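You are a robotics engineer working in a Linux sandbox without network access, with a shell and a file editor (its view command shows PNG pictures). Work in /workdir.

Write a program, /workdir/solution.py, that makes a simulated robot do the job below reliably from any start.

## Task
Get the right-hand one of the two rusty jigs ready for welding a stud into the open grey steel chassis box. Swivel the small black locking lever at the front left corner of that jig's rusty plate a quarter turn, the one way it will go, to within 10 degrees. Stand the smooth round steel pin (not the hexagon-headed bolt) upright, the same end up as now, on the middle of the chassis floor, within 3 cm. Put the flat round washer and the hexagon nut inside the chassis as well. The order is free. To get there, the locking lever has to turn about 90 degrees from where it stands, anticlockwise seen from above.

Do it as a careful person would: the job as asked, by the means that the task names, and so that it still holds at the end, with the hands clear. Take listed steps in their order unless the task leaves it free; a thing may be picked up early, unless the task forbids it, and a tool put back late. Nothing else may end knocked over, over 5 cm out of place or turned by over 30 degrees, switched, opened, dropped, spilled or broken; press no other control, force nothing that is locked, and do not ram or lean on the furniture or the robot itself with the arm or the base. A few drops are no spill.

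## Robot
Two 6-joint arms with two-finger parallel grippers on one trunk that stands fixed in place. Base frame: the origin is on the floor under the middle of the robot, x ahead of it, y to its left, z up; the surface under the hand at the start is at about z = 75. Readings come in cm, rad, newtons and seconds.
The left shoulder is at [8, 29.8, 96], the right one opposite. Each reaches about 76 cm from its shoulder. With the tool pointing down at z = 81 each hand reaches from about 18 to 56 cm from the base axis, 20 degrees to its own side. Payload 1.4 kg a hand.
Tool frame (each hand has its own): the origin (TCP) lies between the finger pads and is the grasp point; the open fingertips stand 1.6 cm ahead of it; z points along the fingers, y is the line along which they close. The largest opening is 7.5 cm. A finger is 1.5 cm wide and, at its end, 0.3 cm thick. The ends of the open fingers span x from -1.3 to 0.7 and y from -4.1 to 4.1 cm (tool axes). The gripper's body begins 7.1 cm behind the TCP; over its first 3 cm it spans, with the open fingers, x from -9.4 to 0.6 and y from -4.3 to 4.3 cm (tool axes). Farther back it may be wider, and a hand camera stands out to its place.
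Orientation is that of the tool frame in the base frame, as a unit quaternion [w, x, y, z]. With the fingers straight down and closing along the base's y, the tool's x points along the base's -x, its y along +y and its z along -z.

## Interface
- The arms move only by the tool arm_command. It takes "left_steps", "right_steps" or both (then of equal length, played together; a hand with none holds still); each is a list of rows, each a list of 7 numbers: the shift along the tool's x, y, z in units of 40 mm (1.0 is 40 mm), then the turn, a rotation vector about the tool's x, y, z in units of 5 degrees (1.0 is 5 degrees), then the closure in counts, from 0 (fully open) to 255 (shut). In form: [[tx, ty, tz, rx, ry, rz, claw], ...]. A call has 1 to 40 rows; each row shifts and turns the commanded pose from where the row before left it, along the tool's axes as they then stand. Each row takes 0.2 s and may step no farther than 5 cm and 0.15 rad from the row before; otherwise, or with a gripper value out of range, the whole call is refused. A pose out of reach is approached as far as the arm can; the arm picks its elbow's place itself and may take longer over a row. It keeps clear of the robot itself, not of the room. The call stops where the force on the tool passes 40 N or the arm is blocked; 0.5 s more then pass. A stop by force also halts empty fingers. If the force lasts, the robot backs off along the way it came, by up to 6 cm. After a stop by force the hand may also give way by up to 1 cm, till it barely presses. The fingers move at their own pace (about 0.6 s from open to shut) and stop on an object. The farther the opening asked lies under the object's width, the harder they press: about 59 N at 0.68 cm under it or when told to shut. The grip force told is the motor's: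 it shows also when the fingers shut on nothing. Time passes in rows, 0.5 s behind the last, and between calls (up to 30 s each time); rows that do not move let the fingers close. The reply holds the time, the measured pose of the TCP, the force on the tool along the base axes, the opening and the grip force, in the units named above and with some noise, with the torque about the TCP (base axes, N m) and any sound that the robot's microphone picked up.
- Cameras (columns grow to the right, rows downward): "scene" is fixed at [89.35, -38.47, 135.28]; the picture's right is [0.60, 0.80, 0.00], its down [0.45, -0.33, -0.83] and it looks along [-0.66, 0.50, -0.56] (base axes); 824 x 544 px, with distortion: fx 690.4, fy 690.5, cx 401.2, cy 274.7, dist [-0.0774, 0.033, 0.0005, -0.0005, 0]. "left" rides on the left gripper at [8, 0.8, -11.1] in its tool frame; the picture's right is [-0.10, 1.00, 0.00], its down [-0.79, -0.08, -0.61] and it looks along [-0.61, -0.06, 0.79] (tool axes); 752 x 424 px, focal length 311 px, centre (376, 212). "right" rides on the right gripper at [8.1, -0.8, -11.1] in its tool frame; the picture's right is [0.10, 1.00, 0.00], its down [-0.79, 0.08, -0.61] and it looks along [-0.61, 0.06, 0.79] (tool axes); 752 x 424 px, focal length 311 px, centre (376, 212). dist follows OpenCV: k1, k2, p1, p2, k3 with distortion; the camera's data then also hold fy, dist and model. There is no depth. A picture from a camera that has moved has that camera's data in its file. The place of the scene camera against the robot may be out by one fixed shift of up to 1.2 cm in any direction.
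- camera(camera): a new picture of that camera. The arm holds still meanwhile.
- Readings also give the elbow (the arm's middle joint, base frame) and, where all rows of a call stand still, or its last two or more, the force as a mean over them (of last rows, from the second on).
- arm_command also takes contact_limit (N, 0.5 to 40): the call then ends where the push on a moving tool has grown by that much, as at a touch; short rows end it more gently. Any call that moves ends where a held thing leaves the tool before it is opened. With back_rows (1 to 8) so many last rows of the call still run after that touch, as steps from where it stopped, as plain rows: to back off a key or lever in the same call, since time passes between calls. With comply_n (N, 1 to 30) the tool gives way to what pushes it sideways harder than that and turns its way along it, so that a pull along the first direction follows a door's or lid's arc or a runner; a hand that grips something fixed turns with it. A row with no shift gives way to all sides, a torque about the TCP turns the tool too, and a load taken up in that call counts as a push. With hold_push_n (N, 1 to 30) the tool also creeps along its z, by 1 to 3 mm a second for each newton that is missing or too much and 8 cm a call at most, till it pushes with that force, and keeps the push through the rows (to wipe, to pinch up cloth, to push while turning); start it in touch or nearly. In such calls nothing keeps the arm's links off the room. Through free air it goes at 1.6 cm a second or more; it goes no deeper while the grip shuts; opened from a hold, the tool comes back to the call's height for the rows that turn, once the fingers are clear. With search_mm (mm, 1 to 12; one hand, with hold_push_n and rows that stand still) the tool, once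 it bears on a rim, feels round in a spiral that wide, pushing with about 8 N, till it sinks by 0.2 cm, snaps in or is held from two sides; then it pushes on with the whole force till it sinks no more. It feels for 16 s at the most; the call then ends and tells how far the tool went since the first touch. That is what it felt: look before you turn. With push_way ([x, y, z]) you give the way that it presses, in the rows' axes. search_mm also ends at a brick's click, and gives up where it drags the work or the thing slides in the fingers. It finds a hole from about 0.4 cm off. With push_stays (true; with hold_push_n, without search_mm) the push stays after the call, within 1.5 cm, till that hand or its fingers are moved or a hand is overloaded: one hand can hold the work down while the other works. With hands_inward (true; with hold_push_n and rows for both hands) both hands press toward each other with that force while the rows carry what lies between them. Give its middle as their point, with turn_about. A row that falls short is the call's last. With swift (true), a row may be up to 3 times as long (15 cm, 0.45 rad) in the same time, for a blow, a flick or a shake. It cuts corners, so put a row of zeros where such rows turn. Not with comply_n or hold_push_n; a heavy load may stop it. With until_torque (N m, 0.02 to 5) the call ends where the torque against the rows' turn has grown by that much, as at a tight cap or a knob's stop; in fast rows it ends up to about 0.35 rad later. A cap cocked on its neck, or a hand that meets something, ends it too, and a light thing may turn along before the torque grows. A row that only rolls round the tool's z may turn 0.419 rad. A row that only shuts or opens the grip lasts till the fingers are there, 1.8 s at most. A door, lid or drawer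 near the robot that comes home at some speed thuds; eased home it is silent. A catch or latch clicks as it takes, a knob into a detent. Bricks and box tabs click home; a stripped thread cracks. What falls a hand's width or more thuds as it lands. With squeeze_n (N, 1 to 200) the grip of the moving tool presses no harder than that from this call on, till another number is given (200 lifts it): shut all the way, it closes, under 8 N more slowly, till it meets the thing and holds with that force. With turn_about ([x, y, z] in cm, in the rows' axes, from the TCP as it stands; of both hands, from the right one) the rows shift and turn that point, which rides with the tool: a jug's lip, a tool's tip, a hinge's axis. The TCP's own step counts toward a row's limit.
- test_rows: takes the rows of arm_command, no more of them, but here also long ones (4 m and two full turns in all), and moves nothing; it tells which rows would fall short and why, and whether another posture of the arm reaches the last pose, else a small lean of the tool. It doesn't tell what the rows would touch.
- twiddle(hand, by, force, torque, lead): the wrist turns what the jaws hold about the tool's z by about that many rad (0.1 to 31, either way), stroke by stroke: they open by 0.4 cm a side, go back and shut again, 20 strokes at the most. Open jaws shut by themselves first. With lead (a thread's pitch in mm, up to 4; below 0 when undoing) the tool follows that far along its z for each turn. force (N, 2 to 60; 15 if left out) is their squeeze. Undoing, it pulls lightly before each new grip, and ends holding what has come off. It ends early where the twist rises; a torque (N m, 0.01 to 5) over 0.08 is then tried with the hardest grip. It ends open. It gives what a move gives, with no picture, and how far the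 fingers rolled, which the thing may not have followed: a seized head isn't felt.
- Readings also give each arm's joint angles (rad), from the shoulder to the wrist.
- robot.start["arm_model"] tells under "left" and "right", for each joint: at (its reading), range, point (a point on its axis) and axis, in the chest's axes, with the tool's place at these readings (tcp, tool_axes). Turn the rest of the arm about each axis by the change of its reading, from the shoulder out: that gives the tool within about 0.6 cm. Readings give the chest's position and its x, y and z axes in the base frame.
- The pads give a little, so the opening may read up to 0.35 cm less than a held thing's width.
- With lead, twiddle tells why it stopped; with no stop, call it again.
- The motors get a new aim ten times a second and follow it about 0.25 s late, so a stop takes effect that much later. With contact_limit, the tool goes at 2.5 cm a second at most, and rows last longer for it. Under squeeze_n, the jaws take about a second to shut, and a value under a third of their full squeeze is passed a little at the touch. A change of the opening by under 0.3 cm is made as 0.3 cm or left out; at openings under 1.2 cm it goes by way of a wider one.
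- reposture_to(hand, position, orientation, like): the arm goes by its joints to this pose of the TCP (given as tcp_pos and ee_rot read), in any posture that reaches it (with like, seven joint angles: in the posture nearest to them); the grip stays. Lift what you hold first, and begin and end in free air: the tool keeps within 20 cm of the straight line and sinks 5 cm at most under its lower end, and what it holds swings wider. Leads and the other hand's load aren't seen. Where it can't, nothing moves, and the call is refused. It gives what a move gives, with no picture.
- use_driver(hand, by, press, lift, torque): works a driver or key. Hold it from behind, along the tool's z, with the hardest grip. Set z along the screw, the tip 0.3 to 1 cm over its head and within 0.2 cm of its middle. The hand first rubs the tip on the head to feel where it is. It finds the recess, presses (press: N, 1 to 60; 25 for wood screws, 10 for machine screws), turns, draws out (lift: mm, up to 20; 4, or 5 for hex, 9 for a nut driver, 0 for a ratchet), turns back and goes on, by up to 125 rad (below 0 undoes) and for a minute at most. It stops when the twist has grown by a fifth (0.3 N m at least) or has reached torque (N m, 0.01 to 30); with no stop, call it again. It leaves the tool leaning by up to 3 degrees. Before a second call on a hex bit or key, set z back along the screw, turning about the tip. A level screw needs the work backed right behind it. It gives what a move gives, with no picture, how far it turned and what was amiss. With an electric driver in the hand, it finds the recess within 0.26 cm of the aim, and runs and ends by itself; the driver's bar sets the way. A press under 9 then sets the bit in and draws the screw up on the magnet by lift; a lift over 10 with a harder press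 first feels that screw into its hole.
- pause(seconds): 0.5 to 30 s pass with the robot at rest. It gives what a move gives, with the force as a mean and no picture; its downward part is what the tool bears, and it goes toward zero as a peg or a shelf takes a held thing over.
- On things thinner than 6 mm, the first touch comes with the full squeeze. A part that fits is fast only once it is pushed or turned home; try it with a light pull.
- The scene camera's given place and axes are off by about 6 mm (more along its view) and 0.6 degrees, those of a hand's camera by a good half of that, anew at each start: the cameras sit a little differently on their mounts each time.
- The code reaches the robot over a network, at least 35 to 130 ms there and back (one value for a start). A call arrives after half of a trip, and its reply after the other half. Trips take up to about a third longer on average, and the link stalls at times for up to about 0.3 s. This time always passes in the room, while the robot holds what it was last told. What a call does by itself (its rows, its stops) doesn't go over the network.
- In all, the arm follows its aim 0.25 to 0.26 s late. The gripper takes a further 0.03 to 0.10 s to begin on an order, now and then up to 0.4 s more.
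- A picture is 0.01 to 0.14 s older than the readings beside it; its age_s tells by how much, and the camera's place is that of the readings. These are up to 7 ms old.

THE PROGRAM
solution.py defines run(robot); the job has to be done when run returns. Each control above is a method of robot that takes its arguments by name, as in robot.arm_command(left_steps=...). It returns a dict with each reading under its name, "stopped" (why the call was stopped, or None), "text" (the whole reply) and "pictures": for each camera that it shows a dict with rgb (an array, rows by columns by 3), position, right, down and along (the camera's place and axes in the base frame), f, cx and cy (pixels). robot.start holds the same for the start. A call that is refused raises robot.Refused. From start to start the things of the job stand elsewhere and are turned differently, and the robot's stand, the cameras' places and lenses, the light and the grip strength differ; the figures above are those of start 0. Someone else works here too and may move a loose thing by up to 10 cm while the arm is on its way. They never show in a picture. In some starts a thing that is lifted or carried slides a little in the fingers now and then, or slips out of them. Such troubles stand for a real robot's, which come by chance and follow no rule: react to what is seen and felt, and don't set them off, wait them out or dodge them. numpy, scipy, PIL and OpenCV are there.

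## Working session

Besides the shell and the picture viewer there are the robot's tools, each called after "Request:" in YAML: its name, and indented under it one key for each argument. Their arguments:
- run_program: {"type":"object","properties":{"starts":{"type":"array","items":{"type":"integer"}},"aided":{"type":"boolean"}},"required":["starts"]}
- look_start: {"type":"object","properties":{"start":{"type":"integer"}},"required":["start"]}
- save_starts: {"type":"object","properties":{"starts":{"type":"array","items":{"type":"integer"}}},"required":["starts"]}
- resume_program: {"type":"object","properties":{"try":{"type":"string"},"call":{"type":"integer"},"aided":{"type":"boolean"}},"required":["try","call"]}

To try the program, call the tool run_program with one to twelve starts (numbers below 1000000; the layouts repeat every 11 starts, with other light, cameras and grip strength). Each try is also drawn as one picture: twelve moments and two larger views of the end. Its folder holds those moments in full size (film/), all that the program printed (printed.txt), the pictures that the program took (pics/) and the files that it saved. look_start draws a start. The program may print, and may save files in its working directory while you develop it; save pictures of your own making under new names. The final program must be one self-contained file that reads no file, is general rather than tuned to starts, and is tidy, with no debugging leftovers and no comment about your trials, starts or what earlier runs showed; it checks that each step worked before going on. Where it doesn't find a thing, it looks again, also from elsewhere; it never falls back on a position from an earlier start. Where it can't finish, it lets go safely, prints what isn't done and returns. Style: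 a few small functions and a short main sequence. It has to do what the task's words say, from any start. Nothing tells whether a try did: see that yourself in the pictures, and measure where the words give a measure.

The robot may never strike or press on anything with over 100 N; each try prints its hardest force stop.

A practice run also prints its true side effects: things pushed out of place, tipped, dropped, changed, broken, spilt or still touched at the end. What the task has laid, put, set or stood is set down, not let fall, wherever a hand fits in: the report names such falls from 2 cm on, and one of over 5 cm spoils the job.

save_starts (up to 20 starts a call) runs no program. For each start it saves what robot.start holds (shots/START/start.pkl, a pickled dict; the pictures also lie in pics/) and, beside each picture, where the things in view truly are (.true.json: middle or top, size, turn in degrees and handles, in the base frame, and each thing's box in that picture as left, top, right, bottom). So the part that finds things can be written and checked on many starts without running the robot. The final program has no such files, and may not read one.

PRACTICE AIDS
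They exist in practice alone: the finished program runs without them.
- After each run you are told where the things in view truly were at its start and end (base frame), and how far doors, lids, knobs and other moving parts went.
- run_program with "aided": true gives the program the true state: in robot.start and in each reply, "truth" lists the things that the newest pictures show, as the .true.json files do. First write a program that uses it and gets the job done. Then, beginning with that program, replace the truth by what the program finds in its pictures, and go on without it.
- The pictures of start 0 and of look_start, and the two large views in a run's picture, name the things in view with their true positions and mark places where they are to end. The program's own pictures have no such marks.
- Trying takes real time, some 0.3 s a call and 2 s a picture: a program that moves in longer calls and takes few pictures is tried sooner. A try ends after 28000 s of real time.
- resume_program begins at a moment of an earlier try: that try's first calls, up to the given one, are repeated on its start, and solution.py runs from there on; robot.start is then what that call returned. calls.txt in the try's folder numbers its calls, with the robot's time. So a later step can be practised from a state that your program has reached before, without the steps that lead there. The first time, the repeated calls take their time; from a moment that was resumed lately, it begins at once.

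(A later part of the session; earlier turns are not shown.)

Request:
run_program:
  starts: [1,4,7,8,9]
  aided: true

```text
start 1: the program ran to its end; ended at 79 s after 34 calls; force stops 0; side effects: none; picture: runs/004_start1/film.png
truly, at the start (base frame, cm): locking lever middle [34.8, 8.1, 82.6], turned to 0.0 degrees (shut 0.0, open 90.0); stop pin middle [31.2, -4.1, 77.9], turned 66.0 degrees; steel chassis middle [49.5, -6.5, 84.6], turned -90.0 degrees; washer middle [33.5, 27.6, 75.1], turned 77.0 degrees; nut middle [26.0, -12.8, 75.4], turned -55.0 degrees; start box lead middle [26.5, -36.0, 74.4]; left swing clamp rod middle [46.2, 15.0, 87.5], slid to 0.0 (shut 0.0, open 3.0); bolt middle [28.0, -19.3, 75.9], turned -90.0 degrees; right swing clamp arm middle [47.6, -27.4, 90.5], turned to 0.0 degrees (shut 0.0, open 90.0); left swing clamp arm middle [48.5, 15.0, 91.7], turned to 0.0 degrees (shut 0.0, open 90.0); rear jig near clamp rod middle [52.9, 47.1, 88.3], slid to 0.0 (shut 0.0, open 2.5); right swing clamp rod middle [51.6, -27.4, 87.3], slid to 0.0 (shut 0.0, open 1.2); foot switch middle [33.6, 49.6, 79.3], turned -90.0 degrees; rear jig near clamp arm middle [52.9, 49.4, 92.7], turned to 0.0 degrees (shut 0.0, open 90.0); air tube offcut middle [44.2, -43.8, 75.3], turned -90.0 degrees; pedal lead middle [25.6, 33.9, 66.1]
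truly, at the end (base frame, cm): locking lever middle [34.8, 8.1, 82.6], turned to 0.0 degrees (shut 0.0, open 90.0); stop pin middle [31.2, -4.1, 77.9], turned 66.0 degrees; steel chassis middle [49.5, -6.5, 84.6], turned -90.0 degrees; washer middle [33.5, 27.6, 75.1], turned 77.0 degrees; nut middle [26.0, -12.8, 75.4], turned -55.0 degrees; start box lead middle [26.5, -36.0, 74.4]; bolt middle [28.0, -19.3, 75.9], turned -90.0 degrees; right swing clamp arm middle [47.6, -27.4, 90.5], turned to 0.0 degrees (shut 0.0, open 90.0); foot switch middle [33.6, 49.6, 79.3], turned -90.0 degrees; left swing clamp rod middle [46.2, 15.0, 87.5], slid to 0.0 (shut 0.0, open 3.0); left swing clamp arm middle [48.5, 15.0, 91.7], turned to 0.0 degrees (shut 0.0, open 90.0); right swing clamp rod middle [51.6, -27.4, 87.3], slid to 0.0 (shut 0.0, open 1.2); pedal lead middle [25.6, 33.9, 66.1]; air tube offcut middle [44.2, -43.8, 75.3], turned -90.0 degrees; rear jig near clamp arm middle [52.9, 49.4, 92.7], turned to 0.0 degrees (shut 0.0, open 90.0); rear jig near clamp rod middle [52.9, 47.1, 88.3], slid to 0.0 (shut 0.0, open 2.5)
truly, parts that move: locking lever turns from 0 (shut) to 90 (open) degrees: 0 at the start, 0 to 0 on the way, 0 at the end; left swing clamp rod slides from 0 (shut) to 30 (open) mm: 0 at the start, 0 to 0 on the way, 0 at the end; right swing clamp arm turns from 0 (shut) to 90 (open) degrees: 0 at the start, 0 to 0 on the way, 0 at the end; left swing clamp arm turns from 0 (shut) to 90 (open) degrees: 0 at the start, 0 to 0 on the way, 0 at the end; rear jig near clamp rod slides from 0 (shut) to 25 (open) mm: 0 at the start, 0 to 0 on the way, 0 at the end; right swing clamp rod slides from 0 (shut) to 12 (open) mm: 0 at the start, 0 to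 0 on the way, 0 at the end; rear jig near clamp arm turns from 0 (shut) to 90 (open) degrees: 0 at the start, 0 to 0 on the way, 0 at the end; red start button slides from 0 (shut) to 4 (open) mm: -0 at the start, -0 to -0 on the way, -0 at the end

start 4: the program ran to its end; ended at 79 s after 34 calls; force stops 0; side effects: none; picture: runs/004_start4/film.png
truly, at the start (base frame, cm): locking lever middle [34.8, 8.1, 82.6], turned to 0.0 degrees (shut 0.0, open 90.0); stop pin middle [31.5, -17.1, 77.9], turned -53.0 degrees; steel chassis middle [49.5, -6.5, 84.6], turned -90.0 degrees; washer middle [29.3, 18.9, 75.1], turned -90.0 degrees; nut middle [25.2, 14.7, 75.4], turned 57.0 degrees; start box lead middle [26.5, -36.0, 74.4]; left swing clamp rod middle [46.2, 15.0, 87.5], slid to 0.0 (shut 0.0, open 3.0); right swing clamp arm middle [47.6, -27.4, 90.5], turned to 0.0 degrees (shut 0.0, open 90.0); left swing clamp arm middle [48.5, 15.0, 91.7], turned to 0.0 degrees (shut 0.0, open 90.0); bolt middle [28.0, -14.5, 75.9], turned -90.0 degrees; right swing clamp rod middle [51.6, -27.4, 87.3], slid to 0.0 (shut 0.0, open 1.2); rear jig near clamp rod middle [52.9, 47.1, 88.3], slid to 0.0 (shut 0.0, open 2.5); foot switch middle [33.6, 49.6, 79.3], turned -90.0 degrees; air tube offcut middle [44.2, -43.8, 75.3], turned -90.0 degrees; rear jig near clamp arm middle [52.9, 49.4, 92.7], turned to 0.0 degrees (shut 0.0, open 90.0); pedal lead middle [25.6, 33.9, 66.1]
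truly, at the end (base frame, cm): locking lever middle [34.8, 8.1, 82.6], turned to 0.0 degrees (shut 0.0, open 90.0); stop pin middle [31.5, -17.1, 77.9], turned -53.0 degrees; steel chassis middle [49.5, -6.5, 84.6], turned -90.0 degrees; washer middle [29.3, 18.9, 75.1], turned -90.0 degrees; nut middle [25.2, 14.7, 75.4], turned 57.0 degrees; start box lead middle [26.5, -36.0, 74.4]; right swing clamp arm middle [47.6, -27.4, 90.5], turned to 0.0 degrees (shut 0.0, open 90.0); bolt middle [28.0, -14.5, 75.9], turned -90.0 degrees; foot switch middle [33.6, 49.6, 79.3], turned -90.0 degrees; left swing clamp rod middle [46.2, 15.0, 87.5], slid to 0.0 (shut 0.0, open 3.0); left swing clamp arm middle [48.5, 15.0, 91.7], turned to 0.0 degrees (shut 0.0, open 90.0); right swing clamp rod middle [51.6, -27.4, 87.3], slid to 0.0 (shut 0.0, open 1.2); pedal lead middle [25.6, 33.9, 66.1]; air tube offcut middle [44.2, -43.8, 75.3], turned -90.0 degrees; used test coupon middle [31.2, -63.0, 116.1], turned -90.0 degrees; red start button middle [51.1, -54.2, 82.8], slid to -0.0 (shut 0.0, open 0.4)
truly, parts that move: locking lever turns from 0 (shut) to 90 (open) degrees: 0 at the start, 0 to 0 on the way, 0 at the end; left swing clamp rod slides from 0 (shut) to 30 (open) mm: 0 at the start, 0 to 0 on the way, 0 at the end; right swing clamp arm turns from 0 (shut) to 90 (open) degrees: 0 at the start, 0 to 0 on the way, 0 at the end; left swing clamp arm turns from 0 (shut) to 90 (open) degrees: 0 at the start, 0 to 0 on the way, 0 at the end; right swing clamp rod slides from 0 (shut) to 12 (open) mm: 0 at the start, 0 to 0 on the way, 0 at the end; rear jig near clamp rod slides from 0 (shut) to 25 (open) mm: 0 at the start, 0 to 0 on the way, 0 at the end; rear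 jig near clamp arm turns from 0 (shut) to 90 (open) degrees: 0 at the start, 0 to 0 on the way, 0 at the end; red start button slides from 0 (shut) to 4 (open) mm: -0 at the start, -0 to -0 on the way, -0 at the end

start 7: the program ran to its end; ended at 82 s after 35 calls; force stops 0; side effects: none; picture: runs/004_start7/film.png
truly, at the start (base frame, cm): locking lever middle [34.8, 8.1, 82.6], turned to 0.0 degrees (shut 0.0, open 90.0); stop pin middle [32.6, -11.9, 77.9], turned 155.0 degrees; steel chassis middle [53.1, -4.8, 84.6], turned -72.0 degrees; washer middle [26.5, 25.2, 75.1], turned 120.0 degrees; nut middle [29.5, 5.0, 75.4], turned -33.0 degrees; start box lead middle [26.5, -36.0, 74.4]; right swing clamp arm middle [47.6, -27.4, 90.5], turned to 0.0 degrees (shut 0.0, open 90.0); right swing clamp rod middle [51.6, -27.4, 87.3], slid to 0.0 (shut 0.0, open 1.2); bolt middle [28.0, -13.2, 75.9], turned -90.0 degrees; air tube offcut middle [44.2, -43.8, 75.3], turned -90.0 degrees; left swing clamp arm middle [48.5, 15.0, 91.7], turned to 0.0 degrees (shut 0.0, open 90.0); left swing clamp rod middle [46.2, 15.0, 87.5], slid to 0.0 (shut 0.0, open 3.0); steel strip middle [55.4, -41.7, 75.1], turned -72.0 degrees; red start button middle [51.1, -54.2, 82.8], slid to -0.0 (shut 0.0, open 0.4); start button box middle [50.4, -53.5, 78.9], turned -48.0 degrees; earth lead middle [25.9, -0.9, 67.6]
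truly, at the end (base frame, cm): locking lever middle [34.8, 8.1, 82.6], turned to 0.0 degrees (shut 0.0, open 90.0); stop pin middle [32.6, -11.9, 77.9], turned 155.0 degrees; steel chassis middle [53.1, -4.8, 84.6], turned -72.0 degrees; washer middle [26.5, 25.2, 75.1], turned 120.0 degrees; nut middle [29.5, 5.0, 75.4], turned -33.0 degrees; start box lead middle [26.5, -36.0, 74.4]; right swing clamp arm middle [47.6, -27.4, 90.5], turned to 0.0 degrees (shut 0.0, open 90.0); bolt middle [28.0, -13.2, 75.9], turned -90.0 degrees; foot switch middle [33.6, 49.6, 79.3], turned -90.0 degrees; left swing clamp rod middle [46.2, 15.0, 87.5], slid to 0.0 (shut 0.0, open 3.0); left swing clamp arm middle [48.5, 15.0, 91.7], turned to 0.0 degrees (shut 0.0, open 90.0); right swing clamp rod middle [51.6, -27.4, 87.3], slid to 0.0 (shut 0.0, open 1.2); pedal lead middle [25.6, 33.9, 66.1]; rear jig near clamp arm middle [52.9, 49.4, 92.7], turned to 0.0 degrees (shut 0.0, open 90.0); red start button middle [51.1, -54.2, 82.8], slid to -0.0 (shut 0.0, open 0.4); earth lead middle [25.9, -0.9, 67.6]
truly, parts that move: locking lever turns from 0 (shut) to 90 (open) degrees: 0 at the start, 0 to 0 on the way, 0 at the end; right swing clamp arm turns from 0 (shut) to 90 (open) degrees: 0 at the start, 0 to 0 on the way, 0 at the end; right swing clamp rod slides from 0 (shut) to 12 (open) mm: 0 at the start, 0 to 0 on the way, 0 at the end; left swing clamp arm turns from 0 (shut) to 90 (open) degrees: 0 at the start, 0 to 0 on the way, 0 at the end; left swing clamp rod slides from 0 (shut) to 30 (open) mm: 0 at the start, 0 to 0 on the way, 0 at the end; red start button slides from 0 (shut) to 4 (open) mm: -0 at the start, -0 to -0 on the way, -0 at the end; rear jig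 near clamp rod slides from 0 (shut) to 25 (open) mm: 0 at the start, 0 to 0 on the way, 0 at the end; rear jig near clamp arm turns from 0 (shut) to 90 (open) degrees: 0 at the start, 0 to 0 on the way, 0 at the end

start 8: the program ran to its end; ended at 78 s after 34 calls; force stops 0; side effects: none; picture: runs/004_start8/film.png
truly, at the start (base frame, cm): locking lever middle [34.8, 13.1, 82.6], turned to 0.0 degrees (shut 0.0, open 90.0); stop pin middle [29.5, 19.5, 77.9], turned 22.0 degrees; steel chassis middle [49.5, -1.5, 84.6], turned -90.0 degrees; washer middle [37.8, 33.7, 75.1], turned 135.0 degrees; nut middle [25.7, 23.9, 75.4], turned 82.0 degrees; right swing clamp arm middle [47.6, -22.4, 90.5], turned to 0.0 degrees (shut 0.0, open 90.0); right swing clamp rod middle [51.6, -22.4, 87.3], slid to 0.0 (shut 0.0, open 1.2); air tube offcut middle [44.2, -38.8, 75.3], turned -90.0 degrees; start box lead middle [26.5, -31.0, 74.4]; steel strip middle [55.4, -36.7, 75.1], turned -72.0 degrees; red start button middle [51.1, -49.2, 82.8], slid to -0.0 (shut 0.0, open 0.4); start button box middle [50.4, -48.5, 78.9], turned -48.0 degrees; left swing clamp arm middle [48.5, 20.0, 91.7], turned to 0.0 degrees (shut 0.0, open 90.0); left swing clamp rod middle [46.2, 20.0, 87.5], slid to 0.0 (shut 0.0, open 3.0); bolt middle [28.0, -2.9, 75.9], turned -90.0 degrees; foot switch middle [33.6, 54.6, 79.3], turned -90.0 degrees
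truly, at the end (base frame, cm): locking lever middle [34.8, 13.1, 82.6], turned to 0.0 degrees (shut 0.0, open 90.0); stop pin middle [29.5, 19.5, 77.9], turned 22.0 degrees; steel chassis middle [49.5, -1.5, 84.6], turned -90.0 degrees; washer middle [37.8, 33.7, 75.1], turned 135.0 degrees; nut middle [25.7, 23.9, 75.4], turned 82.0 degrees; start box lead middle [26.5, -31.0, 74.4]; right swing clamp arm middle [47.6, -22.4, 90.5], turned to 0.0 degrees (shut 0.0, open 90.0); left swing clamp rod middle [46.2, 20.0, 87.5], slid to 0.0 (shut 0.0, open 3.0); left swing clamp arm middle [48.5, 20.0, 91.7], turned to 0.0 degrees (shut 0.0, open 90.0); right swing clamp rod middle [51.6, -22.4, 87.3], slid to 0.0 (shut 0.0, open 1.2); foot switch middle [33.6, 54.6, 79.3], turned -90.0 degrees; pedal lead middle [25.6, 38.9, 66.1]; air tube offcut middle [44.2, -38.8, 75.3], turned -90.0 degrees; bolt middle [28.0, -2.9, 75.9], turned -90.0 degrees; red start button middle [51.1, -49.2, 82.8], slid to -0.0 (shut 0.0, open 0.4); rear jig near clamp arm middle [52.9, 54.4, 92.7], turned to 0.0 degrees (shut 0.0, open 90.0)
truly, parts that move: locking lever turns from 0 (shut) to 90 (open) degrees: 0 at the start, 0 to 0 on the way, 0 at the end; right swing clamp arm turns from 0 (shut) to 90 (open) degrees: 0 at the start, 0 to 0 on the way, 0 at the end; right swing clamp rod slides from 0 (shut) to 12 (open) mm: 0 at the start, 0 to 0 on the way, 0 at the end; red start button slides from 0 (shut) to 4 (open) mm: -0 at the start, -0 to -0 on the way, -0 at the end; left swing clamp arm turns from 0 (shut) to 90 (open) degrees: 0 at the start, 0 to 0 on the way, 0 at the end; left swing clamp rod slides from 0 (shut) to 30 (open) mm: 0 at the start, 0 to 0 on the way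, 0 at the end; rear jig near clamp rod slides from 0 (shut) to 25 (open) mm: 0 at the start, 0 to 0 on the way, 0 at the end; rear jig near clamp arm turns from 0 (shut) to 90 (open) degrees: 0 at the start, 0 to 0 on the way, 0 at the end

start 9: the program ran to its end; ended at 79 s after 34 calls; force stops 0; side effects: none; picture: runs/004_start9/film.png
truly, at the start (base frame, cm): locking lever middle [29.8, 3.1, 82.6], turned to 0.0 degrees (shut 0.0, open 90.0); stop pin middle [20.3, -13.8, 77.9], turned 94.0 degrees; steel chassis middle [44.5, -11.5, 84.6], turned -90.0 degrees; washer middle [32.5, 25.1, 75.1], turned 140.0 degrees; nut middle [24.8, 12.0, 75.4], turned -18.0 degrees; right swing clamp arm middle [42.6, -32.4, 90.5], turned to 0.1 degrees (shut 0.0, open 90.0); right swing clamp rod middle [46.6, -32.4, 87.3], slid to 0.0 (shut 0.0, open 1.2); rear jig near clamp rod middle [47.9, 42.1, 88.3], slid to 0.0 (shut 0.0, open 2.5); rear jig near clamp arm middle [47.9, 44.4, 92.7], turned to 0.0 degrees (shut 0.0, open 90.0); left swing clamp arm middle [43.5, 10.0, 91.7], turned to 0.0 degrees (shut 0.0, open 90.0); left swing clamp rod middle [41.2, 10.0, 87.5], slid to 0.0 (shut 0.0, open 3.0); foot switch middle [28.6, 44.6, 79.3], turned -90.0 degrees; bolt middle [23.0, -19.4, 75.9], turned -90.0 degrees; air tube offcut middle [39.2, -48.8, 75.3], turned -90.0 degrees; start box lead middle [21.5, -41.0, 74.4]; steel strip middle [50.4, -46.7, 75.1], turned -72.0 degrees
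truly, at the end (base frame, cm): locking lever middle [29.8, 3.1, 82.6], turned to 0.0 degrees (shut 0.0, open 90.0); stop pin middle [20.3, -13.8, 77.9], turned 94.0 degrees; steel chassis middle [44.5, -11.5, 84.6], turned -90.0 degrees; washer middle [32.5, 25.1, 75.1], turned 140.0 degrees; nut middle [24.8, 12.0, 75.4], turned -18.0 degrees; right swing clamp arm middle [42.6, -32.4, 90.5], turned to 0.1 degrees (shut 0.0, open 90.0); bolt middle [23.0, -19.4, 75.9], turned -90.0 degrees; foot switch middle [28.6, 44.6, 79.3], turned -90.0 degrees; start box lead middle [21.5, -41.0, 74.4]; right swing clamp rod middle [46.6, -32.4, 87.3], slid to 0.0 (shut 0.0, open 1.2); left swing clamp rod middle [41.2, 10.0, 87.5], slid to 0.0 (shut 0.0, open 3.0); left swing clamp arm middle [43.5, 10.0, 91.7], turned to 0.0 degrees (shut 0.0, open 90.0); rear jig near clamp arm middle [47.9, 44.4, 92.7], turned to 0.0 degrees (shut 0.0, open 90.0); rear jig near clamp rod middle [47.9, 42.1, 88.3], slid to 0.0 (shut 0.0, open 2.5); pedal lead middle [20.6, 28.9, 66.1]; air tube offcut middle [39.2, -48.8, 75.3], turned -90.0 degrees
truly, parts that move: locking lever turns from 0 (shut) to 90 (open) degrees: 0 at the start, 0 to 0 on the way, 0 at the end; right swing clamp arm turns from 0 (shut) to 90 (open) degrees: 0.1 at the start, 0.1 to 0.1 on the way, 0.1 at the end; right swing clamp rod slides from 0 (shut) to 12 (open) mm: 0 at the start, 0 to 0 on the way, 0 at the end; rear jig near clamp rod slides from 0 (shut) to 25 (open) mm: 0 at the start, 0 to 0 on the way, 0 at the end; rear jig near clamp arm turns from 0 (shut) to 90 (open) degrees: 0 at the start, 0 to 0 on the way, 0 at the end; left swing clamp arm turns from 0 (shut) to 90 (open) degrees: 0 at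 the start, 0 to 0 on the way, 0 at the end; left swing clamp rod slides from 0 (shut) to 30 (open) mm: 0 at the start, 0 to 0 on the way, 0 at the end; red start button slides from 0 (shut) to 4 (open) mm: -0 at the start, -0 to -0 on the way, -0 at the end
```

```bash
cd /workdir && ls && ls runs src && for f in src/*.py; do echo "=== $f"; cat $f; done
```

```text
armlib.py
ba.py
dev_collect.py
kin.py
lib.py
man.py
mont.py
ortho.py
pics
runs
shots
solution.py
src
start0
t0.py
t1.py
t2.py
t3.py
t4.py
t5.py
t6.py
t7.py
t8.py
t9.py
v
vis.py
vis2.py
runs:
002_start2
003_start0
003_start2
004_start1
004_start4
004_start7
004_start8
004_start9

src:
a_head.py
b_shapes.py
c_see.py
d_arm.py
=== src/a_head.py
"""Get the right-hand welding jig ready: pin, nut and washer into the chassis, locking lever turned.

Things are found by matching their outlines to the edges in several pictures. Each picture is
first levelled by the bench's straight edges and placed by the jig, which also tells how far the
hand truly is from where its motors read. Lengths are in cm; a pose is (x, y, z of the foot, yaw).
"""
import cv2
import numpy as np
from scipy.spatial.transform import Rotation

TABLE, PLATE, FLOOR = 75.0, 80.0, 80.25  # heights of the bench, the rusty plate, the chassis floor
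TRAVEL = 100.0                           # TCP height at which a carried thing clears everything
WIDE_OPEN = 7.5
UP = np.array([0.0, 0.0, 1.0])


class Trouble(Exception):
    """A step did not go as it should."""


def spin(rotvec):
    return Rotation.from_rotvec(rotvec).as_matrix()


def facing(yaw, tilt):
    """Tool axes with the fingers down, swung forward by tilt toward yaw; the jaws close level."""
    return Rotation.from_euler("ZY", [yaw, np.pi - tilt]).as_matrix()


def beside(pose, x, y, z=0.0):
    """A point given in a thing's own axes."""
    return pose[:3] + spin(UP * pose[3]) @ (x, y, z)


=== src/b_shapes.py
# ---- Shapes. An outline has rows of: point, direction, side it shows to, radius of a round flank.

def line(a, b, count, side=(0, 0, 0), radius=0.0):
    a, b = np.array(a, float), np.array(b, float)
    way = (b - a) / np.linalg.norm(b - a)
    return [[*(a + (b - a) * (i + 0.5) / count), *way, *side, radius] for i in range(count)]


def chain(corners, count):
    return [row for a, b in zip(corners, corners[1:]) for row in line(a, b, count)]


def rod(a, b, radius, count):
    return line(a, b, count, radius=radius) + line(a, b, count, radius=-radius)


def ring(radius, z, sides, count=1, near_half=False, at=(0, 0)):
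    """A level regular polygon with this inner radius; many sides make a circle."""
    turns = np.linspace(0, 2 * np.pi, sides + 1)
    corners = np.c_[np.cos(turns), np.sin(turns), 0 * turns] * radius / np.cos(np.pi / sides)
    return [row for a, b in zip(corners, corners[1:])
            for row in line(a + (*at, z), b + (*at, z), count, (a + b) * near_half)]


def moved(outline, axes, origin):
    rows = np.array(outline)
    return np.c_[rows[:, :3] @ axes.T + origin, rows[:, 3:6] @ axes.T, rows[:, 6:9] @ axes.T,
                 rows[:, 9]].tolist()


# A shape is a list of outlines, all of which have to show.
SHAPES = {
    "pin": [ring(0.71, 5.8, 6, 3) + ring(0.8, 4.75, 6, 3, True),
            rod((0, 0, 0.1), (0, 0, 3.2), 0.58, 7) + ring(0.5, 0, 12, 1, True)],
    "nut": [ring(0.82, 0.76, 6, 3) + ring(0.82, 0.05, 6, 2, True), ring(0.38, 0.84, 12)],
    "washer": [ring(1.19, 0.25, 20), ring(0.62, 0.25, 14)],
}
POST = ring(1.15, 0, 16, 1, True) + rod((0, 0, 0), (0, 0, 1.8), 1.28, 3) + ring(0.58, 3.15, 10)
HANDLE = rod((0.8, 0, 2.67), (3.4, 0, 2.67), 0.38, 8) + line((3.67, -0.3, 2.67), (3.67, 0.3, 2.67), 3)
# The jig is measured from the foot of the lever's post.
JIG = (POST + line((-1, -34, 0), (-1, 8, 0), 20) + line((2, 11.7, 0), (8, 11.7, 0), 5)
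       + line((-2.62, 4, -4.13), (-2.62, 15, -4.13), 7) + line((-1, 17.17, -4.13), (20, 17.17, -4.13), 9)
       + ring(1.56, -4.13, 10, at=(1.37, 13.48))
       + chain([(0.73, 1.48, 3), (2.15, 1.48, 6.87), (4.9, 1.48, 6.87)], 4)
       + chain([(0.73, 2.02, 3), (2.15, 2.02, 6.87), (4.9, 2.02, 6.87)], 4)
       + chain([(-2.27, -24.28, 0), (-2.27, -24.28, 5.03), (3.3, -24.28, 5.03)], 4)
       + chain([(-2.27, -23.43, 0), (-2.27, -23.43, 5.03), (3.3, -23.43, 5.03)], 4))
CHASSIS = (line((-7.75, -16, 6.7), (-7.75, 16, 6.7), 14) + line((-7, -16, 6.7), (-7, 8, 6.7), 10)
           + line((7.65, -16, 8.65), (7.65, 16, 8.65), 16)
           + chain([(-7.75, 16.7, 6.7), (-2.5, 16.7, 8.65), (7.65, 16.7, 8.65)], 7)
           + chain([(-7.75, -16.7, 6.7), (-2.5, -16.7, 8.65), (7.65, -16.7, 8.65)], 7)
           + [row for s in (1, -1) for row in
              line((7.55 * s, -16, 0.25), (7.55 * s, 16, 0.25), 10, (-s, 0, 0))
              + line((-7, 16.55 * s, 0.25), (7, 16.55 * s, 0.25), 8, (0, -s, 0))])
# The open fingers, in tool axes.
FINGERS = [row for s in (1, -1) for row in
           line((0.6, 4.05 * s, 1.4), (0.6, 4.85 * s, -2.5), 10)
           + line((-0.83, 3.75 * s, 1.2), (-3.97, 3.75 * s, -3.5), 8)
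           + line((0.6, 3.7 * s, 1.6), (0.6, 3.9 * s, 1.6), 3)
           + line((0.6, 4.3 * s, -6.3), (0.6, 5.8 * s, -6.3), 3)]


=== src/c_see.py
# ---- Seeing

def grid(middle, reach, step):
    """All points within reach of the middle, axis by axis."""
    axes = [m + step * np.arange(-round(r / step), round(r / step) + 1) for m, r in zip(middle, reach)]
    return np.stack(np.meshgrid(*axes), -1).reshape(-1, len(axes))


def climb(rate, tries, step):
    """The best-rated point near the tries, and its rating: a random search that narrows down."""
    random, step = np.random.default_rng(0), np.array(step, float)
    for keep in (150, 80, 40, 20, 10, 5, 3, 2, 1):
        ratings = np.concatenate([rate(tries[i:i + 2000]) for i in range(0, len(tries), 2000)])
        best = tries[np.argsort(-ratings)[:keep]]
        near = best[random.integers(len(best), size=300 + 12 * keep)]
        tries = np.r_[best, near + random.normal(size=near.shape) * step]
        step *= 0.65
    return best[0], float(ratings.max())


class View:
    """A picture's edges, with the camera's place and axes."""

    def __init__(self, picture):
        self.lens = np.array([[picture["f"], 0, picture["cx"] - 0.5],
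                              [0, picture.get("fy", picture["f"]), picture["cy"] - 0.5], [0, 0, 1]])
        self.place = np.array(picture["position"], float)
        self.axes = Rotation.from_matrix(np.c_[picture["right"], picture["down"], picture["along"]]).as_matrix()
        self.rgb = cv2.undistort(picture["rgb"], self.lens, np.array(picture.get("dist", [0] * 5), float))
        smooth = cv2.GaussianBlur(np.float32(self.rgb), (0, 0), 0.8)
        slope = (cv2.Scharr(smooth, -1, 1, 0) + 1j * cv2.Scharr(smooth, -1, 0, 1)) / 32
        edge = (slope ** 2).mean(2)  # squared, so light-to-dark and dark-to-light count alike
        edge /= 1.6 * np.sqrt((abs(edge) + 1e-6) * (cv2.GaussianBlur(abs(edge), (0, 0), 2.5) + 1.4))
        self.edges = np.float32(np.dstack([edge.real, edge.imag]))

    def level(self, reach, on_hand):
        """Turn the camera's axes till the straight edges in the picture run along the base's axes."""
        found = cv2.createLineSegmentDetector().detect(cv2.cvtColor(self.rgb, cv2.COLOR_RGB2GRAY))[0]
        if found is None:
            raise Trouble("the picture shows nothing")
        ends = found.reshape(-1, 2, 2)
        length = np.linalg.norm(ends[:, 0] - ends[:, 1], axis=1)
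        rays = np.dstack([ends, np.ones((len(ends), 2))]) @ np.linalg.inv(self.lens).T
        across, down = abs(rays[..., 0].mean(1)), rays[..., 1].mean(1)
        gripper = on_hand & (down > -0.17) & (across < 0.54 + 1.1 * down)
        use = (length > 20) & ~gripper
        rays, length = rays[use] @ self.axes.T, length[use]
        rays /= np.linalg.norm(rays, axis=2, keepdims=True)
        normal, middle = np.cross(rays[:, 0], rays[:, 1]), rays.mean(1)

        def rate(turns, slack):
            axes = spin(turns).transpose(0, 2, 1)
            off = (abs(normal @ axes) / np.sqrt(1.001 - (middle @ axes) ** 2)).min(2) * self.lens[0, 0]
            return (length / (1 + (off / (0.6 + slack * length)) ** 2)).sum(1)

        turn, _ = climb(lambda t: rate(t, 0.012), grid([0] * 3, [reach] * 3, 0.02), [0.015] * 3)
        turn, _ = climb(lambda t: rate(t, 0.004), turn[None], [0.005] * 3)
        self.axes = spin(turn) @ self.axes

    def trace(self, outline, poses):
        """An outline at each pose: pixels and edge normals (as complex numbers), and which rows show."""
        rows, poses = np.float32(outline), np.float32(poses - (*self.place, 0))
        point, way, side = ((rows[:, k] + 1j * rows[:, k + 1]) * np.exp(1j * poses[:, 3:]) for k in (0, 3, 6))
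        x, y, z = point.real + poses[:, :1], point.imag + poses[:, 1:2], rows[:, 2] + poses[:, 2:3]
        camera = np.float32(self.lens @ self.axes.T)
        u, v, depth = (a * x + b * y + c * z for a, b, c in camera)
        du, dv, deeper = (a * way.real + b * way.imag + c * rows[:, 5] for a, b, c in camera)
        depth = np.maximum(depth, 1e-3)
        pixel = (u + 1j * v) / depth
        normal = 1j * (du + 1j * dv - pixel * deeper)
        normal /= abs(normal) + 1e-6
        pixel += normal * rows[:, 9] * float(self.lens[0, 0]) / depth
        return pixel, normal, side.real * x + side.imag * y + rows[:, 8] * z <= 0

    def match(self, shape, poses):
        """How well a shape lies on the picture's edges at each pose, from 0 to about 1."""
        product = 1.0
        for outline in shape:
            pixel, normal, shows = self.trace(outline, poses)
            edge = cv2.remap(self.edges, np.dstack([pixel.real, pixel.imag]), None, cv2.INTER_LINEAR)
            fit = ((edge[..., 0] - 1j * edge[..., 1]) * normal ** 2).real
            product = product * np.maximum((fit * shows).sum(1) / shows.sum(1), 0.01)
        return product ** (1 / len(shape))


def find(views, shape, tries, step):
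    """The pose at which a shape matches best, judged by the two views that show it best."""
    return climb(lambda poses: np.sort([v.match(shape, poses) for v in views], 0)[-2:].mean(0), tries, step)


=== src/d_arm.py
# ---- Moving

class Arm:
    """One arm. Poses in and out are true ones: the motors' readings, corrected by what was seen."""

    def __init__(self, robot, side):
        self.robot, self.side, self.reply = robot, side, robot.start
        self.model = {key: np.array(value, float) for key, value in robot.start["arm_model"][side].items()}
        self.chest = np.array(robot.start["chest position"])
        self.base = self.chest + self.model["point"][0]
        self.aim, self.gap = self.read("joint angles"), WIDE_OPEN
        self.shift, self.twist = np.zeros(3), np.eye(3)
        view, (tcp, axes) = View(robot.start["pictures"][side]), self.pose()
        self.eye, self.eye_axes = axes.T @ (view.place - tcp), axes.T @ view.axes

    def read(self, name):
        return np.array(self.reply[f"{self.side}_{name}"], float)

    def pose(self):
        axes = Rotation.from_quat(np.roll(self.read("ee_rot"), -1)).as_matrix()
        return self.read("tcp_pos") + self.shift, axes @ self.twist

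    def bearing(self, point):
        return np.arctan2(point[1] - self.base[1], point[0] - self.base[0])

    def forward(self, joints):
        """The tool's place and axes as they would read at these joint angles, and their Jacobian."""
        turn, origin, pivots, hinges = np.eye(3), self.chest, [], []
        for point, axis, angle in zip(self.model["point"], self.model["axis"], joints - self.model["at"]):
            pivots.append(turn @ point + origin)
            hinges.append(turn @ axis)
            turn = turn @ spin(axis * angle)
            origin = pivots[-1] - turn @ point
        tcp = turn @ self.model["tcp"] + origin
        return tcp, turn @ self.model["tool_axes"].T, np.c_[np.cross(hinges, tcp - pivots) / 20, hinges].T

    def solve(self, tcp, axes, margin=0.05):
        """Joint angles for a pose, or None where they would come nearer than margin to their ends."""
        joints = np.array([0, 0.5, 0, 1.5, 0.8, 1.57, 0])
        for _ in range(40):
            place, turn, jacobian = self.forward(joints)
            off = np.r_[(tcp - self.shift - place) / 20,
                        Rotation.from_matrix(axes @ (turn @ self.twist).T).as_rotvec()]
            if np.linalg.norm(off) < 1e-4:
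                low, high = self.model["range"].T
                return joints if np.minimum(joints - low, high - joints)[high > low].min() > margin else None
            step = jacobian.T @ np.linalg.solve(jacobian @ jacobian.T + 1e-3 * np.eye(6), off)
            joints = joints + step / max(1, abs(step).max() / 0.4)
        return None

    def reach(self, tcp, axes):
        """Joint angles for a pose, with the tool leaning outward no more than it must."""
        hinge = spin(UP * self.bearing(tcp)) @ (0, -1, 0)
        for lean in np.arange(0, 1.0, 0.05):
            joints = self.solve(np.array(tcp, float), spin(hinge * lean) @ axes)
            if joints is not None:
                return joints
        raise Trouble(f"the {self.side} arm cannot reach {np.round(tcp)}")

    def play(self, path, pace=3.0, **options):
        """Run through a list of joint angles at pace cm a row; tells why it stopped, if it did."""
        rows, claw = [], 255 * (1 - self.gap / WIDE_OPEN)
        for goal in path:
            tcp, axes, _ = self.forward(self.aim)
            way = max(np.linalg.norm(self.forward(goal)[0] - tcp), 36 * np.linalg.norm(goal - self.aim))
            for joints in np.linspace(self.aim, goal, int(way / pace) + 2)[1:]:
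                to, turned, _ = self.forward(joints)
                turn = Rotation.from_matrix(axes.T @ turned).as_rotvec(degrees=True)
                rows.append(np.r_[axes.T @ (to - tcp) / 4, turn / 5, claw].tolist())
                tcp, axes = to, turned
            self.aim = goal
        rows.append([0.0] * 6 + [claw])
        for i in range(0, len(rows), 40):
            self.reply = self.robot.arm_command(**{f"{self.side}_steps": rows[i:i + 40]}, **options)
            if self.reply["stopped"] or "out of reach" in self.reply["text"]:
                self.aim = self.read("joint angles")
                return self.reply["stopped"] or "out of reach"
        return None

    def move(self, points, axes, pace=3.0):
        stopped = self.play([self.reach(point, axes) for point in points], pace)
        if stopped:
            raise Trouble(f"the {self.side} arm was stopped: {stopped}")

    def rise(self):
        """Straight up to the travelling height."""
        (x, y, z), axes = self.pose()
        self.move([(x, y, height) for height in (*np.arange(z + 3, TRAVEL - 2, 3), TRAVEL)], axes)

    def park(self):
        self.move([(20, self.base[1], TRAVEL)], facing(0, 0))
```

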